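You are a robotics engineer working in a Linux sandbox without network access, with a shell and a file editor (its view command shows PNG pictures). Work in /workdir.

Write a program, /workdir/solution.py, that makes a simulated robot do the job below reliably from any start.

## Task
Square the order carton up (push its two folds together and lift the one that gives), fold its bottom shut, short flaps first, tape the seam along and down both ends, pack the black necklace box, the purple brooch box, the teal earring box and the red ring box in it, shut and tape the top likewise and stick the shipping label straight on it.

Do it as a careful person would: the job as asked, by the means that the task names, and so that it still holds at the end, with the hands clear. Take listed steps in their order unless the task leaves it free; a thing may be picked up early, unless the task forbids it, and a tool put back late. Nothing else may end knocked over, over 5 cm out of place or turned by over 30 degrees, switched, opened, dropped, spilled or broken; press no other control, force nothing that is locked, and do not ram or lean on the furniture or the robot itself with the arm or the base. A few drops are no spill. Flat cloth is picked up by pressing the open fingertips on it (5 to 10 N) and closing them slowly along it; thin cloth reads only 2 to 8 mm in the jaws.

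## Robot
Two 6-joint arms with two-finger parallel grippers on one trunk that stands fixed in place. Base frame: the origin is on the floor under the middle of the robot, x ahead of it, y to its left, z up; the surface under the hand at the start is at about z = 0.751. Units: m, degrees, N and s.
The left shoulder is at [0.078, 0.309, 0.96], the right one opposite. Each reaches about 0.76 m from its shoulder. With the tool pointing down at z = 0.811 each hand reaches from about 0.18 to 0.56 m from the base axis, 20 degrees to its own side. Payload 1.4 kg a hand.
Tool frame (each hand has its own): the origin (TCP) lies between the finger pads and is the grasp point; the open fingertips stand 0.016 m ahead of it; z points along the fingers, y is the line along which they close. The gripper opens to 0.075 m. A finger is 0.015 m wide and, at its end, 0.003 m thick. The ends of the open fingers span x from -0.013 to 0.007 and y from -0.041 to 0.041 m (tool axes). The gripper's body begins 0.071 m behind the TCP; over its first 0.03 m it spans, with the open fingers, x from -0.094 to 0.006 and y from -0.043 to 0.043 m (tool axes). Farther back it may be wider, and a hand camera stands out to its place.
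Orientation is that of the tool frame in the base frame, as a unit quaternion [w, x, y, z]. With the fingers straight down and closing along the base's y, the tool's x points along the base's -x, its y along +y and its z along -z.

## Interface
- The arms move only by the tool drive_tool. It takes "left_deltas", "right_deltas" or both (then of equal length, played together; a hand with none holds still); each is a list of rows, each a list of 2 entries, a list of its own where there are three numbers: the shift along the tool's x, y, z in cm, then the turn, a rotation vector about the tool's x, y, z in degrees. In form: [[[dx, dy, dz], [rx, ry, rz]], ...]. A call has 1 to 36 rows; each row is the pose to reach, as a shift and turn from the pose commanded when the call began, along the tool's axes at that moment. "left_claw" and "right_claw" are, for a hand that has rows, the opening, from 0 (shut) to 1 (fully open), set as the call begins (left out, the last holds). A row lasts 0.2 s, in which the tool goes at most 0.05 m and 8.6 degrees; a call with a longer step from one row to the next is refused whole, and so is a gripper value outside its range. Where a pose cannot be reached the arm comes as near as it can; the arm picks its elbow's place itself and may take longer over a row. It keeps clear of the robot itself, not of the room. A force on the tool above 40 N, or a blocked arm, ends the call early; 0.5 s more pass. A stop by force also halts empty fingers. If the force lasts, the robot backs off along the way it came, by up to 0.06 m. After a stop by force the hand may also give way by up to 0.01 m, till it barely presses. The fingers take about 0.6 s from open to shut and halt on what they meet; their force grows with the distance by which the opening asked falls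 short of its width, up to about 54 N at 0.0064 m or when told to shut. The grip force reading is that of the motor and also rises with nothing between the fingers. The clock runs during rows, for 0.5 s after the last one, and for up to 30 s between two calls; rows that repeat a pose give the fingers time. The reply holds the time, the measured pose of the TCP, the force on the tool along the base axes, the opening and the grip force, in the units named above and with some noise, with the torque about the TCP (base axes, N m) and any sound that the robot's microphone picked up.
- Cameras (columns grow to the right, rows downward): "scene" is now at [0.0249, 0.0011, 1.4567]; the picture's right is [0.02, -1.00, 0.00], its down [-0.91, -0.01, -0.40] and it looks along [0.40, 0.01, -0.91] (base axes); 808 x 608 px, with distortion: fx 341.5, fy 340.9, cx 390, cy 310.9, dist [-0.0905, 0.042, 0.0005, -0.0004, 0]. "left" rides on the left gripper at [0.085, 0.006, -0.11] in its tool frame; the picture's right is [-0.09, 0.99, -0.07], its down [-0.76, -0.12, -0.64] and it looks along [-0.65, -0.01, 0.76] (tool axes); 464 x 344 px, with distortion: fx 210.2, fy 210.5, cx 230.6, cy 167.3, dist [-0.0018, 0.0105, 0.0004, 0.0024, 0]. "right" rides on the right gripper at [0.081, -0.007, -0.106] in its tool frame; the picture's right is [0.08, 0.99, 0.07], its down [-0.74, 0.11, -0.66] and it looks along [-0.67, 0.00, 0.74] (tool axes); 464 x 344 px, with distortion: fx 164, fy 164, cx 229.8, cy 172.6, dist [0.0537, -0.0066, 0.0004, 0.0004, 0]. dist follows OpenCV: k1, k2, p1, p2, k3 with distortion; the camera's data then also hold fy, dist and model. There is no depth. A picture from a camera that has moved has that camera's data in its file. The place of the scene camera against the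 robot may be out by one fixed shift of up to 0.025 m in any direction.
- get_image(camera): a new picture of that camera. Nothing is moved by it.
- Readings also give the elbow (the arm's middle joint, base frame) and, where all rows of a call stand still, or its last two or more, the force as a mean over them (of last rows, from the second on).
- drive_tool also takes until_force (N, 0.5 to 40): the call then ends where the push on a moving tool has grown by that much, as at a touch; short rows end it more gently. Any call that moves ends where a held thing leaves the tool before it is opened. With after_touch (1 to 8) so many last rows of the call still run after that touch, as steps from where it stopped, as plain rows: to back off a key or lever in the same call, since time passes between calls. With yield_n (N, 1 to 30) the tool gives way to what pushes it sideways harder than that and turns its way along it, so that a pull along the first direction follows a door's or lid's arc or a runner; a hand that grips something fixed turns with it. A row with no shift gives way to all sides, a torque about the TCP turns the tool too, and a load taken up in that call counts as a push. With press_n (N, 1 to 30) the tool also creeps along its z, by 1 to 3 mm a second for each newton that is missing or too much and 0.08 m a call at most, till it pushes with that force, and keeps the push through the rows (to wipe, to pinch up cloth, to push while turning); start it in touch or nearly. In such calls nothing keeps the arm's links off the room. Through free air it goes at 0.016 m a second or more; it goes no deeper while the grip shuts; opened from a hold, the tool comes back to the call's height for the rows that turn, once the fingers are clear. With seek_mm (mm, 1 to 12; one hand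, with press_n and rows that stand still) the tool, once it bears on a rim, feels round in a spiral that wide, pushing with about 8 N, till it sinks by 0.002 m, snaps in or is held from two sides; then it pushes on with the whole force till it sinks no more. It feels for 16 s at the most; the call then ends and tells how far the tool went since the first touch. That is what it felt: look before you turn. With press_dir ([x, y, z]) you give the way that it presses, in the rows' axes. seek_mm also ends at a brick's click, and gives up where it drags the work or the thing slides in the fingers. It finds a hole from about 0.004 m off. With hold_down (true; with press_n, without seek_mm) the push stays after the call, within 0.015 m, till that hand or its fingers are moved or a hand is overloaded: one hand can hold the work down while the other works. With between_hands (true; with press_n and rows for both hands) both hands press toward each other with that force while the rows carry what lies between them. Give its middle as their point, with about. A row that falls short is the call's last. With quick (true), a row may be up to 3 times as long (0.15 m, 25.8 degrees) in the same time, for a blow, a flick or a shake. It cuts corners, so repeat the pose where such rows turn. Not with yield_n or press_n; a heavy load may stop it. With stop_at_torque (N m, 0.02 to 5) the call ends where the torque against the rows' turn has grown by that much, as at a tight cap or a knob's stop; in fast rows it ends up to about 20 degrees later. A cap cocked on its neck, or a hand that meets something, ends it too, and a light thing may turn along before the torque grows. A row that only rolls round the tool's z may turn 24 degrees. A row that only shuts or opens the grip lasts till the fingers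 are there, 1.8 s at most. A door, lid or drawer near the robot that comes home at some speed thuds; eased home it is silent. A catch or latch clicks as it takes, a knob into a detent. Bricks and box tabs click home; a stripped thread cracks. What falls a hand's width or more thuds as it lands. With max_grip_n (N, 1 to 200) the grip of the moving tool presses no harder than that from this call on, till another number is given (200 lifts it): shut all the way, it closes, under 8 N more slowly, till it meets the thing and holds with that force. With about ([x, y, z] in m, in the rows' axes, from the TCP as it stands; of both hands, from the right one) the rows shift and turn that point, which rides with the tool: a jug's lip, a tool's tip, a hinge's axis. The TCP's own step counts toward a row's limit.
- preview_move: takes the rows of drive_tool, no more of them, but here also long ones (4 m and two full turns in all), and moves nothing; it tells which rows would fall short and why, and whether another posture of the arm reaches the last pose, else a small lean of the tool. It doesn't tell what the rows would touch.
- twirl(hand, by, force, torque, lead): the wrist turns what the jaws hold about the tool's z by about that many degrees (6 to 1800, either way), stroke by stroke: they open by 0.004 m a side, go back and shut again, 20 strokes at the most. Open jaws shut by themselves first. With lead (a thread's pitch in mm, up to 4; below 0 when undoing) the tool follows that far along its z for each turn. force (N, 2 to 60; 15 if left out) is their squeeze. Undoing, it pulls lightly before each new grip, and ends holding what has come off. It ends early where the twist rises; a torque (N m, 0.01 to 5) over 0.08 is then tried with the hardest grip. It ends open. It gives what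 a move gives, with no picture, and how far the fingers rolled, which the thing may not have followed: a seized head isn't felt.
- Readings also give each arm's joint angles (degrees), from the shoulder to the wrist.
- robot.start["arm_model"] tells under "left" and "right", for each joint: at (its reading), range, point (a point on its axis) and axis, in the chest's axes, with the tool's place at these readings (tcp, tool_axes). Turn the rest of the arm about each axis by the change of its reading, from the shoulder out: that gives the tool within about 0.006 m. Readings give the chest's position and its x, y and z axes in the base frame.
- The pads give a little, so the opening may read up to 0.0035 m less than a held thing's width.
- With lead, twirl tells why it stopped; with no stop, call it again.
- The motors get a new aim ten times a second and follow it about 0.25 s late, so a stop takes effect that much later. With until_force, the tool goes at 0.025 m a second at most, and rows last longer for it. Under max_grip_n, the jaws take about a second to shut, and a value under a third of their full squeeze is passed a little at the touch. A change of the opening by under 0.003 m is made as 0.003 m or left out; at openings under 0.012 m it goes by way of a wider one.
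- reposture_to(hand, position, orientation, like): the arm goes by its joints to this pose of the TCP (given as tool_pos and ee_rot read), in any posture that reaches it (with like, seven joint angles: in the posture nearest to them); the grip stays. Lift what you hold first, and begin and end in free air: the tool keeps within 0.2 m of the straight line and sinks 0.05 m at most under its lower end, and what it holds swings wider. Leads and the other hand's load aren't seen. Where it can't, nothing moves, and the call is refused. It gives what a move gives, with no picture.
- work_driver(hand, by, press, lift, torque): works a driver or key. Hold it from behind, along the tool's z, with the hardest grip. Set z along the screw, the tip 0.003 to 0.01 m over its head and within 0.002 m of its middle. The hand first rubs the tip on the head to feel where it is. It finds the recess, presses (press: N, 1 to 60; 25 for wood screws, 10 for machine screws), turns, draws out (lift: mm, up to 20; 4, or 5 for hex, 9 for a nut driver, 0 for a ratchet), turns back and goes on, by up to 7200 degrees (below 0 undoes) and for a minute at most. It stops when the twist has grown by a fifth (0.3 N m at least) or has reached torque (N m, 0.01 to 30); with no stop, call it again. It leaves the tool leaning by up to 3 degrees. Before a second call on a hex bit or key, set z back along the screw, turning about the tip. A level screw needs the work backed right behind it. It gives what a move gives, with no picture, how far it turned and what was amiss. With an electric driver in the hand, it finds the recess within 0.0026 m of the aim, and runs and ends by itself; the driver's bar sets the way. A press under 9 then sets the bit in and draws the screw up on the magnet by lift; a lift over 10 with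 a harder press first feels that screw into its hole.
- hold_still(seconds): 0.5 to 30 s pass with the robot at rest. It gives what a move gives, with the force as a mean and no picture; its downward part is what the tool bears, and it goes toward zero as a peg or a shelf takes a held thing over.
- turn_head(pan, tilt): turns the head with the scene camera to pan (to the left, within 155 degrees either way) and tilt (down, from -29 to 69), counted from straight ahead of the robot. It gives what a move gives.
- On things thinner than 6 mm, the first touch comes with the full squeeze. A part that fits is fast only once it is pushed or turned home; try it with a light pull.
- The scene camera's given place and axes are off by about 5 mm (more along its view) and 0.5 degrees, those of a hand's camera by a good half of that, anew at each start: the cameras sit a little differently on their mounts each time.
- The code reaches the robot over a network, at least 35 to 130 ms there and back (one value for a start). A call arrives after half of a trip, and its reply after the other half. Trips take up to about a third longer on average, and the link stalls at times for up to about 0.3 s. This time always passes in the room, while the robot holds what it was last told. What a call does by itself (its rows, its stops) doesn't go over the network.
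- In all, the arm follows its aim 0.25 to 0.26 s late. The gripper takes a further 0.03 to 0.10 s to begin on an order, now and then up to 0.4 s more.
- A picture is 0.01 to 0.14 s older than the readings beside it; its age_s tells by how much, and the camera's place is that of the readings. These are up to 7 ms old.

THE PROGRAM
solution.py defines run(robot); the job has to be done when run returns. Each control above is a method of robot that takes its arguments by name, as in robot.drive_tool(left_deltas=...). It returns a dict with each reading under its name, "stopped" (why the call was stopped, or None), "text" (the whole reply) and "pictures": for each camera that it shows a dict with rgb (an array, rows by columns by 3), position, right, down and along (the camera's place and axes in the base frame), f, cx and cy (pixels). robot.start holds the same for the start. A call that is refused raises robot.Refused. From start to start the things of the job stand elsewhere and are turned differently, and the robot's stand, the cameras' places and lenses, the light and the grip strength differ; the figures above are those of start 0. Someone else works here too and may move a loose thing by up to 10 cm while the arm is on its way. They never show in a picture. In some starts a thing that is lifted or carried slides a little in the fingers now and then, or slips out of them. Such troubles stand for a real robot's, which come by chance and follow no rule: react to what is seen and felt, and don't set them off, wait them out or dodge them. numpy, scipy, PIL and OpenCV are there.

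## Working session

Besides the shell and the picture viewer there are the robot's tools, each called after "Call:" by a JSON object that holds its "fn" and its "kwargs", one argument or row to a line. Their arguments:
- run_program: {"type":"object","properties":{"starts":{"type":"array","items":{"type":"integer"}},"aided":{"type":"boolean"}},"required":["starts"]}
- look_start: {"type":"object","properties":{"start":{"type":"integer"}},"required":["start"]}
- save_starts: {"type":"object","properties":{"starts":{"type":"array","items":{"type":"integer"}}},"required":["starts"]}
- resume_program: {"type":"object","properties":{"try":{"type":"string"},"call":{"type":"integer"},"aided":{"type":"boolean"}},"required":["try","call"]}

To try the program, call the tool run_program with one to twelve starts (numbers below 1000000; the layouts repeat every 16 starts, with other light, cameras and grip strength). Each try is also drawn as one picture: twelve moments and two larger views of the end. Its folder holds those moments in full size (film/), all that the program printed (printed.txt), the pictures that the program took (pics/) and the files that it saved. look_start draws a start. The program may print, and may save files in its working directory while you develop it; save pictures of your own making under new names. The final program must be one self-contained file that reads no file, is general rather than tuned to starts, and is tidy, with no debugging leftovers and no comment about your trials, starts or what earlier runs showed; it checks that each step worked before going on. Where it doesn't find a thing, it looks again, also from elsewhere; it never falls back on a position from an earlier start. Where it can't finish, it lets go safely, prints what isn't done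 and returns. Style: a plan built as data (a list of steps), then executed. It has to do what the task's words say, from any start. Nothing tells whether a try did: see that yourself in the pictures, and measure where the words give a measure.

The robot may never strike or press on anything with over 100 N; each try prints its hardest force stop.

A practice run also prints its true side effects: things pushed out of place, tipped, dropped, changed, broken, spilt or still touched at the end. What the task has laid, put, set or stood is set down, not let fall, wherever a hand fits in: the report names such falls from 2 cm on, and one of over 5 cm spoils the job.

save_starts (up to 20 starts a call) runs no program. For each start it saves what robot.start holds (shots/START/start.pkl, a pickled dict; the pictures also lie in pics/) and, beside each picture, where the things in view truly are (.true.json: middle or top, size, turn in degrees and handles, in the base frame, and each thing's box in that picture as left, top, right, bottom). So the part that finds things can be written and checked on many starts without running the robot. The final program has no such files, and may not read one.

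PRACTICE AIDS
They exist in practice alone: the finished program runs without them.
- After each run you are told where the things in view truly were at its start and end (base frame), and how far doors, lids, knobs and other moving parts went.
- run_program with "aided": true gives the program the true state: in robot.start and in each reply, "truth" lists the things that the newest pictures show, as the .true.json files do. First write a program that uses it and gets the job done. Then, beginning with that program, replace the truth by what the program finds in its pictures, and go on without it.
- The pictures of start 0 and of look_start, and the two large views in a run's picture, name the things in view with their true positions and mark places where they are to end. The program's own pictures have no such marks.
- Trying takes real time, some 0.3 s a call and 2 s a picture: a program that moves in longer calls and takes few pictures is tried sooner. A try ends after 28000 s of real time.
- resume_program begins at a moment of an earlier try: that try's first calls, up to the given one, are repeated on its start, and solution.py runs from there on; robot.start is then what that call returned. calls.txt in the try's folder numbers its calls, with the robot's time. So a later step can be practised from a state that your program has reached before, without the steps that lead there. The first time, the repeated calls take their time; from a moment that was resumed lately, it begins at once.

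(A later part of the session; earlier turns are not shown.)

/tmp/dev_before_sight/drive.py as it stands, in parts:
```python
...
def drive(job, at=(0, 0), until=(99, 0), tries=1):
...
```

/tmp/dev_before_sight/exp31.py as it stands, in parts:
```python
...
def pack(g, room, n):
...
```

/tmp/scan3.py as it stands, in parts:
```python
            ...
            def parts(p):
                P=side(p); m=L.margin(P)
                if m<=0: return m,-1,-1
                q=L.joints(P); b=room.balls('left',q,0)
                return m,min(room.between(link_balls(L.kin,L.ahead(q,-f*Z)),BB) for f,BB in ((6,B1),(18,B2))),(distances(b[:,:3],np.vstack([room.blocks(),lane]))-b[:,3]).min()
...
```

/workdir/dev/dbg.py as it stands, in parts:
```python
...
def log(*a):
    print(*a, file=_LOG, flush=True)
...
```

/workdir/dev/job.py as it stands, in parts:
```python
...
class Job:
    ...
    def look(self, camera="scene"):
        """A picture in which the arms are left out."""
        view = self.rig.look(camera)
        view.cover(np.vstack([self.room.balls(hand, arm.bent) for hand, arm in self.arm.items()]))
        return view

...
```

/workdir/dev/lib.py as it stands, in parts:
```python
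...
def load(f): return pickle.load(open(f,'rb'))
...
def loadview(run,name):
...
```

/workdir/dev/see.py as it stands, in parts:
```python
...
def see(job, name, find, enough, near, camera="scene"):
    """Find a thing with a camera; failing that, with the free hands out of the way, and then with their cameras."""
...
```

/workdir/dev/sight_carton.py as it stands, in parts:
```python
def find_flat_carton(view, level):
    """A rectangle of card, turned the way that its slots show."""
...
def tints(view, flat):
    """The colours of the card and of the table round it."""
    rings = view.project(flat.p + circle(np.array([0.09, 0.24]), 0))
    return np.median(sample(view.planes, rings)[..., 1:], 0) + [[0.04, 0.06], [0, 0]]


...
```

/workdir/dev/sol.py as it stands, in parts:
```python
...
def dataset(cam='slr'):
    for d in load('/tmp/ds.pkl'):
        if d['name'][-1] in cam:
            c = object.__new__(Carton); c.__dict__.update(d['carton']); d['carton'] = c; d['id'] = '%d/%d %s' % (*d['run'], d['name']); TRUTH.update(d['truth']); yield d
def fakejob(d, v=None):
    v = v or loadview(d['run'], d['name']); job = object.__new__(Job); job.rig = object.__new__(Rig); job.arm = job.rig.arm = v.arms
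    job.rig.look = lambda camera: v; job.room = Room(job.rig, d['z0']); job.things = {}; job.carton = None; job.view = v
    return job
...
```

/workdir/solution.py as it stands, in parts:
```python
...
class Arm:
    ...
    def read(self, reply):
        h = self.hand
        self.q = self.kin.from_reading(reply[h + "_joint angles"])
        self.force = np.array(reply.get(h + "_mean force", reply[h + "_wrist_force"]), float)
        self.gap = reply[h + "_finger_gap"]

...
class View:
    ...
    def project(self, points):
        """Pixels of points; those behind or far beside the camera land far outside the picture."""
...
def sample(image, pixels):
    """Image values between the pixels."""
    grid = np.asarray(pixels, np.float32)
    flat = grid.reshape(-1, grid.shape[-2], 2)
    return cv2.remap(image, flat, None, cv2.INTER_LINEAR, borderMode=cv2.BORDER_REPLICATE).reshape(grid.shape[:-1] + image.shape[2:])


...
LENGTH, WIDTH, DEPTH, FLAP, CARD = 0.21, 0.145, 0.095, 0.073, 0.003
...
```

```bash
cd /workdir && cat dev/pack.py dev/label.py dev/sol.py sub.py lg dryall.sh tc.sh dev/tcar.py
```

```text
# ---------------------------------------------------------------- packing

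# Where a box is set down in the carton (along, across), at which end the hand's camera is, the hand's pitch and lean,
# the grip's offset from the box's middle, and how far the box is then slid across.
Slot = namedtuple("Slot", "along across end pitch lean offset slide")
SLOTS = {"black necklace box": Slot(-0.03, 0.01, -1, 16, 11, -0.007, -0.052),
         "purple brooch box": Slot(-0.048, 0.02, -1, 15, 17, -0.02, 0),
         "teal earring box": Slot(0.052, 0.015, 1, 17, 13, -0.014, 0.03),
         "red ring box": Slot(0.068, -0.014, 1, 7, -7, -0.003, 0)}
BOX_GRIP, BOX_ROOM = 18, 0.022


def box_grasp(box, way, pitch, offset, lean=0.0, deep=0.0):
    R = turn(Z, way) @ box.R
    return box.p + R @ [offset, 0, box.size[2] / 2 - deep], R @ turn(X, lean) @ turn(Y, -pitch) @ frame(-Z, x=X)


def grasp_ways(box):
    return range(0, 360, 90 if box.size[0] == box.size[1] else 180)


def grasp_cost(job, hand, name, box, pose):
    room = job.room
    others, table = room.blocks([name, "table"]), np.array(room.things["table"])
    return sum(room.squeeze({hand: p}, min(FULL_GAP, box.size[1] + BOX_ROOM), others, 0.015, table) for p in (pose, raised(pose, 0.06)))


def grasp_to_pack(job, name, box):
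    holds = [(way, SLOTS[name].pitch, SLOTS[name].offset, 0, -0.002) for way in grasp_ways(box)]
    return min((grasp_cost(job, "right", name, box, box_grasp(box, *hold)), hold) for hold in holds)


def grasp_to_pass(job, name, box):
    found = [(tune(lambda x: grasp_cost(job, "left", name, box, box_grasp(box, way, *x)),
                   [-10, 0, 0], [15, (box.size[0] - 0.04) / 6, 5], 4, 12), way) for way in grasp_ways(box)]
    return min((cost, (way, *x)) for (x, cost), way in found)


def check_held(job, hand, name):
    check(abs(job.arm[hand].gap + 0.001 - job.things[name].size[1]) < 0.005, f"the {name} is not between the fingers")


def pick_box(job, hand, name, choose):
    for _ in range(4):
        box = job.things[name]
        hold = choose(job, name, box)[1]
        job.go(hand, raised(box_grasp(box, *hold), 0.06), min(FULL_GAP, box.size[1] + BOX_ROOM))
        pose = box_grasp(see_box(job, name, hand), *hold)
        if (np.array(apart(pose, box_grasp(box, *hold))) < [0.01, 8]).all():
            break
    else:
        raise Trouble(f"the {name} does not lie still")
    job.move({hand: [raised(pose, 0.035), pose]}, step=0.015)
    job.jaws(hand, 0, max_grip_n=BOX_GRIP)
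    check_held(job, hand, name)
    job.room.carry(hand, name)
    job.move({hand: raised(pose, 0.05)}, step=0.015)
    return hold


def move_box(job, name, usual, handy):
    """The left hand sets a box down near a place (x, y, yaw); if handy, so that the right hand can take it."""
    hold, box = pick_box(job, "left", name, grasp_to_pass), job.things[name]

    def laid(x):
        return Block([x[0], x[1], box.p[2]], turn(Z, x[2]), box.size)

    x, _ = tune(lambda x: (grasp_cost(job, "left", name, laid(x), box_grasp(laid(x), 0, *hold[1:3])) + 3 * job.crowding(laid(x), name)
                           + (handy and grasp_to_pack(job, name, laid(x))[0])), usual, [0.03, 0.035, 20], 6, 20)
    pose = box_grasp(laid(x), 0, *hold[1:3])
    job.go("left", raised(pose, 0.05))
    check_held(job, "left", name)
    job.move({"left": pose}, step=0.012)
    job.jaws("left", box.size[1] + 0.018, max_grip_n=200)
    job.room.drop("left")
    job.move({"left": raised(pose, 0.05)})
    job.note(name, laid(x))
    job.park("left")
    see_box(job, name)


def make_room(job):
    """Put aside the boxes that lie where the carton is to be squared up."""
    needed = Block([*FOR_SQUARING[:2], job.room.level], turn(Z, FOR_SQUARING[2]), [LENGTH, WIDTH, DEPTH]).blocks()
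    for name in BOXES:
        if distances(filled(job.things[name].blocks()), needed).min() < 0.02:
            move_box(job, name, [0.37, 0.2, 180], handy=False)


def pack_box(job, name):
    slot = SLOTS[name]
    if grasp_to_pack(job, name, see_box(job, name))[0] > 2:
        move_box(job, name, [0.39, job.carton.p[1] + 0.23, 130], handy=True)
    c = see_carton(job)
    pick_box(job, "right", name, grasp_to_pack)
    _, width, height = job.things[name].size

    def inside(along, across, up, lean, behind):
        R = turn(X, lean)
        return (c.p + c.R @ ([along, across, up - DEPTH / 2 - 0.002] + R[:, 2] * behind),
                c.R @ R @ turn(Y, -slot.end * slot.pitch) @ frame(-Z, x=slot.end * X))

    def fingertip(across, up=0.0):
        return inside(slot.along - slot.end * 0.006, across, height - 0.004 + up, 3 + 280 * across, TIP[2])

    along, low = slot.along + slot.end * slot.offset, 0.013 + abs(math.sin(math.radians(slot.lean))) * width / 2 + height / 2
    way_in = [inside(*key, height / 2 + 0.002) for key in (
        (along - 0.1 * slot.along, 0, 0.19 + height / 2, 8), (along, slot.across / 2, low + 0.07, (slot.lean + 8) / 2),
        (along, slot.across, low + 0.025, slot.lean), (along, slot.across, low, slot.lean))]
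    job.go("right", way_in[0])
    check_held(job, "right", name)
    job.move({"right": way_in[1:]}, step=0.012)
    job.jaws("right", width + 0.011, max_grip_n=200)
    job.room.drop("right")
    job.move({"right": way_in[2]}, step=0.012)
    if slot.slide:
        side = np.sign(slot.slide)
        first, last = slot.across - side * (width / 2 + 0.011), slot.across + slot.slide - side * (width / 2 + 0.004)
        job.move({"right": fingertip(slot.across, 0.026)}, step=0.01)
        job.jaws("right", 0)
        job.move({"right": [fingertip(first, 0.026), fingertip(first)]}, step=0.01)
        if side > 0:
            job.move({"right": [fingertip(last), fingertip(last - 0.006, 0.025)]}, step=0.01)
        else:
            for k in (0.35, 0.7, 1):
                spread = inside(slot.along + 0.006, first + k * (0.016 - first), height - 0.004, 13 - 5 * k, TIP[2])
                job.move({"right": spread}, step=0.004, claws={"right": 0.95 * k})
            job.jaws("right", 0.03)
    job.move({"right": way_in[1::-1]}, step=0.02)
    check(is_packed(job, name), f"the {name} is not in the carton")
    job.park("right")


# ---------------------------------------------------------------- the label

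LABEL_BITE = 0.014


def pinch_label(point, way, askew, pitch, gap=0.0):
    """The left hand's pose with its lower fingertip at a point."""
    R = leaning(turn(Z, askew) @ way, pitch) @ turn(Z, -90)
    return point - R @ (TIP + gap / 2 * Y), R


def take_label(job):
    """Pinch the label where it stands out from the feeder. Returns the angle between it and the fingers."""
    room, label = job.room, see_label(job)
    way = label.R[:, 0] * np.sign(label.R[0, 0])
    grip, blocks = label.p - (LABEL[0] / 2 - LABEL_BITE) * way, room.blocks(["label", "feeder"])
    x, _ = tune(lambda x: sum(room.squeeze({"left": pinch_label(grip - back * way, way, *x)}, 0.03, blocks) for back in (0, 0.04)),
                [0, 80], [8, 5], 4, 15)
    job.go("left", pinch_label(grip - 0.045 * way, way, *x), 0.03)
    check(np.linalg.norm(see_label(job).p - label.p) < 0.006, "the label has been moved")
    job.move({"left": pinch_label(grip, way, *x)}, step=0.01)
    job.rig.settle("left")
    job.jaws("left", 0, rows=4, max_grip_n=200)
    del room.things["label"]
    job.move({"left": pinch_label(grip + 0.05 * Z, way, *x)}, step=0.006)
    job.move({"left": pinch_label(grip + 0.11 * Z, way, x[0], 77)}, step=0.015)
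    return x[0]


def stick_label(job):
    """The left hand lays the label on the lid, far edge first; the right pins it while the left peels off, and presses it on."""
    room, c = job.room, see_carton(job)
    u, v = c.R[:, 0], c.R[:, 1]
    spot, free = c.lid - 0.025 * v, LABEL[0] - LABEL_BITE
    askew, amiss = take_label(job), NONE

    def lay(slope, pitch, shift=NONE, gap=0.0):
        tip = spot + LABEL[0] / 2 * u - turn(v, slope) @ u * free
        return pinch_label(tip + shift - amiss, u, askew, pitch, gap)

    def press(x, along, across=0.0, up=0.0):
        return touch(spot + along * u + across * v + up * Z, -Z, leaning(turn(Z, x[0]) @ X, x[1]) @ turn(Z, x[2]))

    for _ in range(3):
        job.move({"left": lay(28, 77, 0.02 * Z)})
        p, R = job.arm["left"].pose
        far_edge, yaw = see_held_label(job, p + R @ TIP, u)
        error, twist = (far_edge - spot - LABEL[0] / 2 * u) * LEVEL, yaw - bearing(u)
        if np.linalg.norm(error) < 0.004 and abs(twist) < 1.5:
            break
        askew, amiss = askew - twist, amiss + error - free * math.radians(twist) * v
    blocks = room.blocks(["carton"])
    x, _ = tune(lambda x: room.squeeze({"left": lay(3, 66), "right": press(x, 0.025)}, 0, blocks), [20, 10, 0], [30, 15, 40], 4, 15)
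    job.move({"left": [lay(28, 77), lay(20, 74), lay(12, 70), lay(7, 67), lay(4, 66)]}, step=0.005)
    job.go("right", press(x, 0.025, 0, 0.04), 0)
    job.move({"right": press(x, 0.025)}, step=0.012)
    job.bear(right=-6 * Z)
    job.move({"left": lay(3, 66, gap=0.014)}, claws={"left": 0.016 / FULL_GAP}, rest=2)
    job.move({"left": lay(3, 66, -0.04 * u, 0.016)}, step=0.004)
    job.move({"left": lay(3, 66, 0.03 * Z - 0.07 * u, 0.016)})
    job.park("left")
    job.bear(right=NONE)
    job.move({"right": press(x, 0.025, 0, 0.008)})
    dabs = [(along, across, up) for along in np.linspace(0.047, -0.047, 6) for across in (-0.018, 0.018) for up in (0.008, 0, 0, 0, 0, 0.008)]
    job.move({"right": [press(x, *dab) for dab in dabs]}, push={"right": [NONE, NONE, -7 * Z, -7 * Z, NONE, NONE] * (len(dabs) // 6)})
    job.move({"right": press(x, *dabs[-1][:2], 0.05)})
    job.park()
    see_label(job)
# offline: load solution.py and the dry robot into this namespace
exec(open('/workdir/dev/dry.py').read().split("r = Dry(")[0].replace("S = runpy.run_path('/workdir/solution.py'); globals().update({k: v for k, v in S.items() if not k.startswith('__')})", "exec(compile(open('/workdir/solution.py').read(), '/workdir/solution.py', 'exec'))"))
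exec('import glob\ndef draw' + open('/workdir/dev/lib.py').read().split('def draw')[1])
def dryjob(n): TRUTH.clear(); FRESH.clear(); return resumed(Dry(n), SV(n), 42)[0]
def teleport(job):
    def go(hand, goal, claw=None):
        a = job.arm[hand]; a.want = a.q = a.joints(goal) if isinstance(goal, tuple) else np.array(goal, float); a.sent = job.rig.robot._r.pose[hand] = a.kin.pose(a.q)
        if claw is not None: job.rig.grip({hand: claw})
    job.room.go = go
def dataset(cam='slr'):
    for d in load('/tmp/ds.pkl'):
        if d['name'][-1] in cam:
            c = object.__new__(Carton); c.__dict__.update(d['carton']); d['carton'] = c; d['id'] = '%d/%d %s' % (*d['run'], d['name']); TRUTH.update(d['truth']); yield d
def fakejob(d, v=None):
    v = v or loadview(d['run'], d['name']); job = object.__new__(Job); job.rig = object.__new__(Rig); job.arm = job.rig.arm = v.arms
    job.rig.look = lambda camera: v; job.room = Room(job.rig, d['z0']); job.things = {}; job.carton = None; job.view = v
    return job
def plates(blocks):
    A = blocks[:, 3:12].reshape(-1, 3, 3); s = np.array([[-1, -1, 0], [1, -1, 0], [1, 1, 0], [-1, 1, 0]])
    return blocks[:, None, :3] + np.einsum('nij,nkj->nki', A, s * blocks[:, None, 12:])
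def overlay(v, things, size=260, pad=12):
    px = []
    for t in things:
        B = t.blocks(); P = on_blocks(B, *edge_marks(B, 0.004)[:2]); q = v.project(P); px.append(q[~hidden(v.p, P, B) & v.shows(q)])
    lo, hi = px[0].min(0) - pad, px[0].max(0) + pad; sc = size / max(hi - lo); o = (lo + hi) / 2 - size / sc / 2
    im = cv2.warpAffine(v.rgb, np.array([[sc, 0, -sc * o[0]], [0, sc, -sc * o[1]]]), (size, size), flags=cv2.INTER_CUBIC)
    for q, col in zip(px, ((0, 255, 0), (0, 120, 255))):
        for p in (q - o) * sc: cv2.circle(im, (int(p[0] + .5), int(p[1] + .5)), 1, col, -1)
    return im
def tag(im, s): cv2.putText(im, s, (3, 12), 0, 0.42, (0, 0, 0), 3); cv2.putText(im, s, (3, 12), 0, 0.42, (255, 255, 0)); return im
def sub(f,a,b,n=1):
    f='/workdir/dev/'+f+'.py'; s=open(f).read(); assert s.count(a)>=1,(f,a); assert n==0 or s.count(a)==n,(f,a,s.count(a)); open(f,'w').write(s.replace(a,b))
#!/bin/sh
# ./lg run/start from-pattern [lines] [width]
d=$(ls -d /workdir/runs/0*${1%/*}_start${1#*/} | tail -1); sed -n "/^>> ${2:-1 0}/,\$p" $d/log.txt | grep -v "^CHECKPOINT" | sed 's/ *$//; s/  */ /g' | cut -c1-${4:-200} | head -${3:-70}
#!/bin/sh
cd /tmp; echo ${1:-$(seq 0 15)} | tr ' ' '\n' | OMP_NUM_THREADS=1 xargs -P2 -I{} sh -c 'python3 /workdir/dev/dry.py {} > /tmp/dry{}.txt 2>&1'
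for n in ${1:-$(seq 0 15)}; do echo "== $n"; grep -v "(check\|roller s\|packed\|   by.* 0\.[0-9]$\|dry ok\|ALL DONE" /tmp/dry$n.txt | awk '/^>>/{s=$2"."$3; next}{print s, $0}' | cut -c1-${W:-170}; done
export OMP_NUM_THREADS=1; python3 dev/tcar.py 0 2 $1 $2 & python3 dev/tcar.py 1 2 $1 $2; wait; python3 dev/tcar2.py $3
exec(open('/workdir/dev/sol.py').read()); tune=_tune
part,parts,every=map(int,sys.argv[1:4]); far=float(sys.argv[4]); T={}; out=[]; t0=time.time()
for i,d in enumerate(d for d in dataset('s') if d['run'][0]>=62 and d['fresh'] and d['name']!='039s'):
    if i%(parts*every)!=part*every: continue
    s=d['run'][1]; c=d['carton']; rng=np.random.default_rng(i)
    if not (c.R[2,2]>0.99 or c.R[2,1]>0.99): continue
    if s not in T:
        f=sorted(glob.glob('/workdir/runs/*_start%d/039s.png'%s))[-1]; v=loadview((int(f.split('/')[3][:3]),s),'039s'); T[s]=tints(v,find_flat_carton(v,d['z0'])[1])
    job=fakejob(d); v=job.look(); up=c.R[2,2]>0.9; yaw=bearing(c.R[:,0]); u=turn(Z,yaw)@X
    shut=c.flaps[1].min()>45
    g=Carton([*c.p[:2],d['z0']+(DEPTH/2+(CARD/2 if shut else FLAP) if up else CARD+WIDTH/2*math.sin(math.radians(c.skew)))],turn(Z,yaw) if up else np.c_[u,Z,cross(u,Z)],c.skew,[c.flaps[0],[90*shut]*4])
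    wrong=up and c.flaps[0].max()<9 and 'place_c' in d['step']; loose=(1,3) if wrong or 'fold_s' in d['step'] else (2,1,3) if 'trap' in d['step'] else (0,2) if 'fold_l' in d['step'] or 'tape' in d['step'] or 'take_g' in d['step'] else (); free=not shut and c.flaps[0].max()<45
    a=rng.uniform(0,6.3); x=np.r_[far*math.cos(a),far*math.sin(a),rng.normal()*8,(rng.normal()*10 if up else rng.normal()*5*(c.skew>10)) if free else rng.normal(),rng.normal(size=4)*(8 if loose else 0.7)]
    if wrong: x[3]=0; x[5::2]=80
    if loose==(0,2): x[4:]=90-c.flaps[0]
    if loose==(1,3): x[4::2]*=0.1
    sc,f=find_carton(v,g.shifted(x),T[s],loose)
    e=np.r_[1000*(f.p-c.p)[:2],(bearing(f.R[:,0])-yaw+180)%360-180,f.skew-c.skew,f.flaps[0]-c.flaps[0]]
    bad=(np.abs(e)>[5,5,2.5,4,8,8,8,8]).any(); out.append((d['id'],d['step'],sc,e,tag(overlay(v,[f],320),d['id']) if bad else None))
pickle.dump(out,open('/tmp/tc%d.pkl'%part,'wb')); print(len(out),'%.1f s each'%((time.time()-t0)/len(out)))
```

```bash
cd /workdir && for d in runs/06[2-7]_*; do echo "$d: $(awk '/^>> /{s=$2"."$3} /^  carton/{ if (s=="3.0"||s=="3.1"||s=="3.2"||s=="9.1"||s=="9.2") {n=split($0,a,"["); printf "%s[%s ", s, a[3]} }' $d/log.txt | sed 's/\.[0-9]* / /g; s/  */ /g')"; done | cut -c1-220; grep -l "someone\|Someone" runs/*/*.txt 2>/dev/null | head; ls runs/067_start39 | grep -v "png\|pk"
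```

```text
runs/062_start1: 
runs/062_start3: 3.0[-0 1 -1 -0.6] 3.1[ 1 -0 1 -1.2] 
runs/062_start5: 
runs/062_start6: 
runs/063_start0: 
runs/063_start1: 
runs/063_start11: 
runs/063_start2: 
runs/063_start3: 
runs/063_start5: 3.1[-1 0 0 3.4] 
runs/063_start6: 
runs/063_start8: 
runs/064_start0: 3.0[-1 98 -1 97.7] 3.1[-0 91 -1 88.3] 
runs/064_start5: 3.0[ -1 100 -1 99.6] 3.1[-1 91 -1 88.3] 
runs/065_start0: 9.1[ 0 67 -1 72.3] 9.2[ 0 81 33 88.5] 
runs/066_start33: 
runs/066_start34: 
runs/066_start37: 3.0[ 0 87 -1 87.4] 3.1[-0 87 -1 87.3] 
runs/066_start38: 3.0[-1 88 -1 87.8] 3.1[-0 88 -1 87.8] 
runs/066_start43: 3.0[-0 87 -1 86.7] 3.1[-1 87 -1 86.6] 9.1[ 0 66 -1 72 ] 9.2[ 0 81 32 88.5] 
runs/066_start44: 3.0[-1 98 -1 97.7] 3.1[-0 88 -1 88.3] 9.1[ 0 67 -1 72.2] 9.2[ 0 81 32 88.3] 
runs/067_start33: 3.0[-1 96 -1 95.7] 3.1[-0 88 -1 87.3] 9.1[ 0 67 -1 72.2] 9.2[ 0 81 32 88 ] 
runs/067_start34: 3.0[-1 87 -1 85.8] 3.1[-0 87 -1 85.6] 
runs/067_start36: 
runs/067_start37: 3.0[-0 87 -1 87.4] 3.1[-0 87 -1 87.4] 9.1[-0 67 -1 58.8] 9.2[-0 84 32 85.5] 
runs/067_start38: 3.0[ 0 87 -1 86.9] 3.1[-0 87 -1 86.8] 
runs/067_start39: 3.0[-1 98 -1 98.2] 3.1[-1 94 -1 93.6] 3.1[-0 93 -1 92.3] 9.1[-0 38 -1 1.3] 
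calls.txt
film
log.txt
pics
printed.txt
solution.py
```

```bash
cd /workdir && cat dev/lib.py | head -60; cat dev/mkds.py; cat dev/tbox.py
```

```text
# offline helper: loads the dev pieces into one namespace
import os, pickle, json, glob, sys
for _f in open('/workdir/dev/parts.txt').read().split():
    exec(compile(open('/workdir/dev/'+_f).read(), '/workdir/dev/'+_f, 'exec'))
def draw(im, view, segs, col=(0,255,0), sc=1):
    for a,b in segs:
        px=view.project(np.linspace(a,b,12))
        if np.abs(px).max()<3000: cv2.polylines(im,[np.round(((px+0.5)*sc-0.5)*16).astype(np.int32)],False,col,1,cv2.LINE_AA,4)
def big(view, sc=1):
    return cv2.resize(view.rgb,None,fx=sc,fy=sc,interpolation=cv2.INTER_CUBIC)
def sheet(ims, cols, name):
    h=max(i.shape[0] for i in ims); w=max(i.shape[1] for i in ims)
    M=np.zeros((h*((len(ims)+cols-1)//cols),w*cols,3),np.uint8)
    for k,i in enumerate(ims):
        if i.ndim==2: i=np.dstack([i]*3)
        M[k//cols*h:k//cols*h+i.shape[0],k%cols*w:k%cols*w+i.shape[1]]=i
    cv2.imwrite('/workdir/v/'+name+'.png',M[...,::-1])
def loop(P): return [(P[i],P[(i+1)%len(P)]) for i in range(len(P))]
def truth_of(s):
    d={}
    for k in (s%16,s%16+16):
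      for c in ['scene','left','right']:
        for t in json.load(open(f'/workdir/shots/{k}/pics/000_{c}.true.json'))['things']: d[t['name']]=t
    return d
def load(f): return pickle.load(open(f,'rb'))
def rundir(n): return '/workdir/runs/%03d_start%d'%n if isinstance(n,tuple) else glob.glob('/workdir/runs/%03d_*'%n)[0]
def SV(k): return (60+k%16//8,16+k%16)
def loadview(run,name):
    f=rundir(run)+'/'+name; d=load(f+'.pkl'); v=View.__new__(View); v.__dict__.update(d['view']); v.rgb=np.ascontiguousarray(cv2.imread(f+'.png')[...,::-1]); v.name=name; v.cover(np.zeros((0,4)))
    v.truth={t['name']:t for t in d['truth'] or []}; v.arms={}
    for h in HANDS:
        a=Arm.__new__(Arm); a.__dict__.update(d['arms'][h]); a.kin=Kinematics(h); v.arms[h]=a
    if name=='039s':
        m=load(sorted(glob.glob(rundir(run)+'/ck*.pk'))[0])['mount']['scene']; p,R=v.given; v.p,v.R=p+R@m[:3],R@from_rotvec(m[3:])
    if v.camera in HANDS and len(v.reading)==2:
        a=v.arms[v.camera]; (p0,R0),(pq,Rq),(p1,R1)=a.kin.pose(v.reading[0]),a.kin.pose(a.q),v.tool
        p=p0+R0@R1.T@(v.p-p1); R=R0@R1.T@v.R; v.p=p1+R1@Rq.T@(p-pq); v.R=R1@Rq.T@R
    return v
def viewnames(run): return sorted((os.path.basename(f)[:-4] for f in glob.glob(rundir(run)+'/[0-9]*[lrs].pkl')),key=lambda s:int(s[:-1]))
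def loadcalls(run):
    out=[]
    with open(rundir(run)+'/calls.pkl','rb') as f:
        while True:
            try: out.append(pickle.load(f))
            except EOFError: return out
class FakeRobot:
    class Refused(Exception): pass
    def __init__(s,n=0): s.start=load(f'/workdir/shots/{n}/start.pkl')
def ortho(v, o, e1, e2, r1, r2, res=0.0003):
    A,B=np.meshgrid(np.arange(r1[0],r1[1],res), np.arange(r2[1],r2[0],-res))
    px=v.project(o+A[...,None]*e1+B[...,None]*e2).astype(np.float32)
    im=cv2.remap(v.rgb,px,None,cv2.INTER_CUBIC)
    im=(255*(im/255.)**0.7).astype(np.uint8)
    for a in np.arange(math.ceil(r1[0]*100),r1[1]*100):
        for b in np.arange(math.ceil(r2[0]*100),r2[1]*100):
            p=(int((a/100-r1[0])/res),int((r2[1]-b/100)/res)); cv2.circle(im,p,2 if a%5==0 and b%5==0 else 1,(0,255,0) if a%5==0 or b%5==0 else (0,160,255),-1)
            if a%5==0 and b%5==0: cv2.putText(im,'%d,%d'%(a,b),p,0,0.4,(255,255,255))
    return im
exec(open('/workdir/dev/sol.py').read())
out=[]
for d in sorted(glob.glob('/workdir/runs/*_start*')):
    n,s=map(int,os.path.basename(d).split('_start'))
    if n<60 or not os.path.exists(d+'/calls.pkl') or not glob.glob(d+'/ck*.pk'): continue
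    ck=load(sorted(glob.glob(d+'/ck*.pk'),key=lambda f:int(os.path.basename(f)[2:-3]))[0]); z0=ck['extra']['z0']
    if not ck['truth']: continue
    step={}; cur='look_around'
    for l in open(d+'/log.txt'):
        if l.startswith('>>'): cur=' '.join(l.split()[1:])
        if l.startswith('PIC'): step[l.split()[1]]=cur
    ev=[(c['n'],None,c['reply'].get('truth')) for c in loadcalls((n,s))]+[(int(v[:-1]),v,load(d+'/'+v+'.pkl')['truth']) for v in viewnames((n,s))]
    TRUTH.clear(); FRESH.clear()
    if min(e[0] for e in ev)>5: TRUTH.update(ck['truth'])
    for k,v,t in sorted(ev,key=lambda e:e[0]):
        note_truth(dict(truth=t))
        if v and k>=39:
            c=true_carton(None,'bottom')
            if c.R[2,2]<-0.7: c=true_carton(None,'top')
            out.append(dict(run=(n,s),name=v,step=step.get(v),z0=z0,carton=c.__dict__,fresh=sum('flap' in x['name'] for x in t or [])>=2,shown=[x['name'] for x in t or []],truth={k:TRUTH[k] for k in list(BOXES)+['shipping label','red tape gun'] if k in TRUTH}))
pickle.dump(out,open('/tmp/ds.pkl','wb')); print(len(out), sum(o['name'][-1]=='s' for o in out), sum(o['name'][-1]=='s' and o['fresh'] for o in out))
exec(open('/workdir/dev/sol.py').read())
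S={}; done=set(); t0=time.time(); ims=[]
def err(b,t,per=180): return np.r_[1000*(b.p-t.p)[:2],(bearing(b.R[:,0])-bearing(t.R[:,0])+per/2)%per-per/2]
for d in dataset():
    first=d['name']=='039s'; none='straighten' in d['step']
    if not (first and d['run'][1] not in done or d['name'][-1]!='s' and 'pack_box' in d['step'] or none): continue
    if first: done.add(d['run'][1])
    job=fakejob(d); v=job.look(); z=d['z0']
    for n,size in BOXES.items():
        if none: S.setdefault((n[:5],2,0),[]).append([find_box(v,n,size,np.array([0.42,0.08,z]),0.33)[0]]); continue
        if not first and list(BOXES).index(n)!=int(d['step'].split()[0])-5: continue
        b=t_block(n,size); inside=np.linalg.norm((b.p-d['carton'].p)[:2])<0.1
        sc,f=find_box(v,n,size,np.array([0.42,0.08,z]),0.33) if first else find_box(v,n,size,(d['carton'].p if inside else b.p+[.01,-.01,0])*LEVEL+(z+0.006*inside)*Z,0.1)
        e=err(f,b,90 if 'red' in n else 180); S.setdefault((n[:5],first,inside),[]).append(np.r_[sc,e])
        if (np.abs(e)>[6,6,3.5]).any(): print(d['id'],n,'%.2f'%sc,_i(e)); ims.append(tag(overlay(v,[f]),d['id']))
    if first:
        sc,f=find_label(v,np.array([0.6,0.06,z+.075]),0.25,range(-42,43,6)); S.setdefault(('label',1,0),[]).append(np.r_[sc,err(f,t_block('shipping label',LABEL))])
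np.set_printoptions(precision=1)
for k in sorted(S): a=np.array(S[k]); print(k[0],int(k[1]),int(k[2]),len(a),a.min(0),np.median(a,0),a.max(0))
print(time.time()-t0); ims and sheet(ims[:10],5,'m')
```

```bash
cd /workdir && cat > mk.sh <<'EOF'
#!/bin/sh
# ./mk.sh [python line appended] ; env T=tail lines, D=dry start|no, X=extra dev file
cd /workdir/dev; cat $(cat parts.txt) job.py sight_things.py sight_gun.py sight_carton.py see.py erect.py flaps.py tape.py pack.py label.py main.py truesight.py drive.py $X > ../solution.py; cd ..; echo "$1" >> solution.py
cd /tmp; [ "$D" = no ] || python3 /workdir/dev/dry.py $D 2>&1 | grep -v "(check\|roller s" | tail -${T:-8} | cut -c1-200
EOF
D=no ./mk.sh; cat > /tmp/t.py <<'EOF'
exec(open('/workdir/dev/sol.py').read()); tune=_tune
T={}; ims=[]
np.set_printoptions(precision=2)
for d in dataset('s'):
    if d['run'][0]<62 or not d['fresh'] or not any(k in d['step'] for k in ('check_shut','turn_c','straighten','fold_long','9 0 place')): continue
    s=d['run'][1]; c=d['carton']
    if s not in T:
        f=sorted(glob.glob('/workdir/runs/*_start%d/039s.png'%s))[-1]; v=loadview((int(f.split('/')[3][:3]),s),'039s'); T[s]=tints(v,find_flat_carton(v,d['z0'])[1])
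    v=fakejob(d).look(); top=c.lid+FLAP*Z*(c.flaps[0].max()<15)
    P=top+np.array(list(product(np.linspace(-.095,.095,13),(-.012,.012),[0])))@c.R.T
    col=sample(v.planes,v.project(P)[None])[0]
    print(d['id'],d['step'][:14],'card',T[s][0],'seam',np.median(col,0),'d',np.percentile(col[:,1:]-T[s][0],[20,50,80],axis=0).T.ravel())
EOF
python3 /tmp/t.py
```

```text
64/0 142s 3 3 fold_long_ card [0.34 0.49] seam [4.87 0.29 0.43] d [-0.22 -0.05 -0.03 -0.41 -0.07 -0.03]
64/5 144s 3 3 fold_long_ card [0.28 0.4 ] seam [5.01 0.24 0.33] d [-0.19 -0.04 -0.04 -0.37 -0.06 -0.05]
65/0 195s 3 7 check_shut card [0.34 0.49] seam [4.91 0.5  0.97] d [0.15 0.16 0.16 0.45 0.47 0.49]
65/0 213s 4 0 turn_carto card [0.34 0.49] seam [4.54 0.34 0.45] d [-0.05 -0.01  0.03 -0.09 -0.05 -0.  ]
65/0 348s 9 0 place_cart card [0.34 0.49] seam [4.47 0.28 0.37] d [-0.74 -0.06 -0.04 -0.63 -0.13 -0.09]
65/0 392s 9 3 fold_long_ card [0.34 0.49] seam [4.39 0.17 0.13] d [-0.22 -0.18 -0.03 -0.4  -0.37 -0.04]
65/0 443s 9 7 check_shut card [0.34 0.49] seam [4.87 0.51 0.94] d [0.16 0.16 0.17 0.44 0.45 0.47]
66/37 144s 3 3 fold_long_ card [0.21 0.39] seam [4.97 0.17 0.34] d [-0.19 -0.05 -0.04 -0.37 -0.05 -0.04]
66/38 117s 3 3 fold_long_ card [0.25 0.52] seam [5.17 0.18 0.43] d [-0.22 -0.07 -0.05 -0.41 -0.08 -0.07]
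66/43 142s 3 3 fold_long_ card [0.21 0.56] seam [5.29 0.08 0.35] d [-0.2  -0.13 -0.1  -0.52 -0.21 -0.16]
66/43 195s 3 7 check_shut card [0.21 0.56] seam [5.21 0.2  1.1 ] d [-0.03 -0.01  0.    0.5   0.54  0.61]
66/43 213s 4 0 turn_carto card [0.21 0.56] seam [4.98 0.17 0.5 ] d [-0.05 -0.04 -0.01 -0.1  -0.06 -0.04]
66/43 348s 9 0 place_cart card [0.21 0.56] seam [4.96 0.12 0.4 ] d [-0.51 -0.08 -0.03 -0.64 -0.16 -0.08]
66/43 392s 9 3 fold_long_ card [0.21 0.56] seam [4.77 0.1  0.25] d [-0.2  -0.1  -0.08 -0.52 -0.31 -0.14]
66/43 444s 9 7 check_shut card [0.21 0.56] seam [5.11 0.27 1.21] d [0.05 0.06 0.07 0.63 0.65 0.67]
66/43 477s 11 0 straighte card [0.21 0.56] seam [ 5.43 -0.03 -0.01] d [-0.24 -0.23  0.06 -0.58 -0.57  0.59]
66/43 478s 11 0 straighte card [0.21 0.56] seam [ 5.42 -0.02 -0.01] d [-0.24 -0.23  0.06 -0.58 -0.57  0.58]
66/44 117s 3 3 fold_long_ card [0.16 0.45] seam [5.16 0.11 0.35] d [-0.19 -0.05 -0.04 -0.42 -0.1  -0.08]
66/44 170s 3 7 check_shut card [0.16 0.45] seam [5.09 0.28 1.01] d [0.11 0.11 0.12 0.56 0.56 0.59]
66/44 188s 4 0 turn_carto card [0.16 0.45] seam [4.63 0.16 0.41] d [-0.04 -0.01  0.   -0.07 -0.04 -0.02]
66/44 323s 9 0 place_cart card [0.16 0.45] seam [4.76 0.12 0.35] d [-0.57 -0.04 -0.03 -0.59 -0.09 -0.07]
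66/44 367s 9 3 fold_long_ card [0.16 0.45] seam [4.76 0.05 0.17] d [-0.19 -0.11 -0.05 -0.42 -0.27 -0.08]
66/44 420s 9 7 check_shut card [0.16 0.45] seam [5.04 0.29 1.02] d [0.13 0.13 0.13 0.56 0.57 0.59]
66/44 447s 11 0 straighte card [0.16 0.45] seam [5.28 0.04 0.15] d [-0.19 -0.13  0.13 -0.46 -0.3   0.55]
66/44 448s 11 0 straighte card [0.16 0.45] seam [5.28 0.04 0.14] d [-0.19 -0.12  0.13 -0.46 -0.3   0.55]
67/33 138s 3 3 fold_long_ card [0.3 0.5] seam [4.88 0.25 0.41] d [-0.2  -0.05 -0.03 -0.38 -0.09 -0.03]
67/33 191s 3 7 check_shut card [0.3 0.5] seam [5.06 0.43 0.92] d [0.13 0.13 0.14 0.4  0.42 0.43]
67/33 209s 4 0 turn_carto card [0.3 0.5] seam [4.62 0.3  0.47] d [-0.05 -0.    0.03 -0.05 -0.03 -0.01]
67/33 322s 9 0 place_cart card [0.3 0.5] seam [4.44 0.25 0.4 ] d [-0.68 -0.05 -0.03 -0.53 -0.1  -0.07]
67/33 366s 9 3 fold_long_ card [0.3 0.5] seam [4.81 0.18 0.26] d [-0.2  -0.12 -0.03 -0.36 -0.24 -0.04]
67/33 419s 9 7 check_shut card [0.3 0.5] seam [5.04 0.44 0.92] d [0.13 0.14 0.14 0.39 0.42 0.43]
67/33 452s 11 0 straighte card [0.3 0.5] seam [5.13 0.28 0.48] d [-0.25 -0.02  0.14 -0.42 -0.02  0.4 ]
67/34 154s 3 3 fold_long_ card [0.22 0.38] seam [5.02 0.15 0.22] d [-0.18 -0.07 -0.04 -0.4  -0.16 -0.06]
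67/37 144s 3 3 fold_long_ card [0.21 0.39] seam [4.97 0.17 0.34] d [-0.19 -0.04 -0.04 -0.37 -0.05 -0.04]
67/37 197s 3 7 check_shut card [0.21 0.39] seam [4.92 0.35 0.79] d [0.14 0.14 0.15 0.38 0.4  0.41]
67/37 215s 4 0 turn_carto card [0.21 0.39] seam [4.4  0.22 0.36] d [-0.02  0.    0.02 -0.05 -0.03  0.01]
67/37 339s 9 0 place_cart card [0.21 0.39] seam [4.39 0.19 0.3 ] d [-0.61 -0.02 -0.01 -0.54 -0.09 -0.05]
67/37 383s 9 3 fold_long_ card [0.21 0.39] seam [4.59 0.1  0.16] d [-0.18 -0.11 -0.04 -0.33 -0.23 -0.05]
67/37 435s 9 7 check_shut card [0.21 0.39] seam [4.92 0.36 0.81] d [0.14 0.15 0.15 0.41 0.42 0.44]
67/37 464s 11 0 straighte card [0.21 0.39] seam [5.15 0.11 0.18] d [-0.21 -0.11  0.14 -0.38 -0.21  0.4 ]
67/37 468s 11 0 straighte card [0.21 0.39] seam [5.15 0.11 0.18] d [-0.21 -0.11  0.14 -0.38 -0.21  0.4 ]
67/38 128s 3 3 fold_long_ card [0.25 0.52] seam [5.15 0.19 0.43] d [-0.21 -0.07 -0.04 -0.4  -0.09 -0.07]
67/38 181s 3 7 check_shut card [0.25 0.52] seam [5.08 0.39 1.03] d [0.12 0.13 0.15 0.48 0.51 0.53]
67/38 199s 4 0 turn_carto card [0.25 0.52] seam [4.68 0.26 0.49] d [-0.04  0.01  0.02 -0.05 -0.03 -0.03]
67/39 125s 3 3 fold_long_ card [0.27 0.52] seam [5.22 0.22 0.45] d [-0.16 -0.05 -0.03 -0.38 -0.07 -0.04]
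67/39 178s 3 7 check_shut card [0.27 0.52] seam [5.11 0.39 1.09] d [0.09 0.12 0.13 0.56 0.57 0.58]
67/39 196s 4 0 turn_carto card [0.27 0.52] seam [4.68 0.29 0.54] d [-0.    0.02  0.03 -0.01  0.02  0.04]
67/39 322s 9 0 place_cart card [0.27 0.52] seam [4.75 0.26 0.49] d [-0.68 -0.01  0.01 -0.64 -0.03 -0.01]
```

```bash
cd /workdir && cat > /tmp/t.py <<'EOF'
import glob,re,collections,pickle
G=collections.defaultdict(list); L=collections.Counter()
for d in sorted(glob.glob('/workdir/runs/06[4-7]_*')):
    step={}; cur=''
    for l in open(d+'/log.txt'):
        if l.startswith('>>'): cur=l.split()[-1]
        if l.startswith('#'):
            step[int(l.split()[0][1:])]=cur
            if 'left the tool' in l: L[cur]+=1
    f=open(d+'/calls.pkl','rb'); prev=None
    while True:
        try: c=pickle.load(f)
        except EOFError: break
        for h in ('left','right'):
            if c['call'].get(h+'_claw')==0: G[step.get(c['n']),h,len(c['call'][h+'_deltas'])<2].append(round(1000*c['reply'][h+'_finger_gap'],1))
for k,v in sorted(G.items()): print(k,len(v),sorted(v)[:3],sorted(v)[-3:])
print(L)
EOF
python3 /tmp/t.py
```

```text
('fold_long_flaps', 'right', False) 16 [0.0, 0.0, 0.0] [0.0, 0.0, 0.0]
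('fold_short_flaps', 'left', False) 17 [0.0, 0.0, 0.0] [0.0, 0.0, 0.0]
('fold_short_flaps', 'right', False) 17 [0.0, 0.0, 0.0] [0.0, 0.0, 0.0]
('make_room', 'left', True) 10 [48.6, 48.6, 49.2] [52.8, 52.9, 52.9]
('open_carton', 'left', False) 14 [0.0, 0.0, 0.0] [0.0, 0.0, 0.0]
('open_carton', 'right', False) 14 [0.0, 0.0, 0.0] [0.0, 0.0, 0.0]
('pack_box', 'left', True) 22 [0.3, 40.9, 41.0] [52.9, 52.9, 53.0]
('pack_box', 'right', True) 39 [0.0, 0.0, 0.0] [52.9, 52.9, 53.0]
('place_carton', 'left', True) 11 [1.9, 1.9, 1.9] [2.1, 2.2, 2.2]
('place_carton', 'right', True) 21 [1.9, 1.9, 1.9] [2.1, 2.2, 2.2]
('place_flat_carton', 'left', False) 2 [0.0, 0.0] [0.0, 0.0]
('place_flat_carton', 'right', False) 25 [0.0, 0.0, 0.0] [0.0, 0.0, 0.0]
('square_carton', 'left', True) 13 [2.0, 2.0, 2.0] [2.2, 2.2, 2.2]
('square_carton', 'right', True) 13 [2.0, 2.0, 2.0] [2.2, 2.2, 2.2]
('stand_carton_up', 'left', True) 13 [0.0, 0.0, 1.9] [2.1, 2.2, 2.2]
('stick_label', 'left', False) 5 [0.1, 0.2, 0.3] [0.3, 0.4, 0.4]
('stick_label', 'right', False) 5 [0.0, 0.0, 0.0] [0.0, 0.0, 0.0]
('straighten_gun', 'right', False) 2 [0.0, 0.0] [0.0, 0.0]
('take_gun', 'right', False) 17 [21.8, 21.8, 21.8] [22.0, 52.8, 53.3]
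('tape_seam', 'left', False) 12 [0.0, 0.0, 0.0] [0.0, 0.0, 0.0]
('trap_short_flaps', 'left', True) 5 [1.9, 2.0, 2.1] [2.1, 2.1, 2.2]
('trap_short_flaps', 'right', False) 5 [0.0, 0.0, 0.0] [0.0, 0.0, 0.0]
('turn_carton_over', 'left', False) 7 [0.0, 0.0, 0.0] [0.0, 0.0, 0.0]
('turn_carton_over', 'right', False) 7 [0.0, 0.0, 0.0] [0.0, 0.0, 0.0]
Counter({'take_gun': 1})
```

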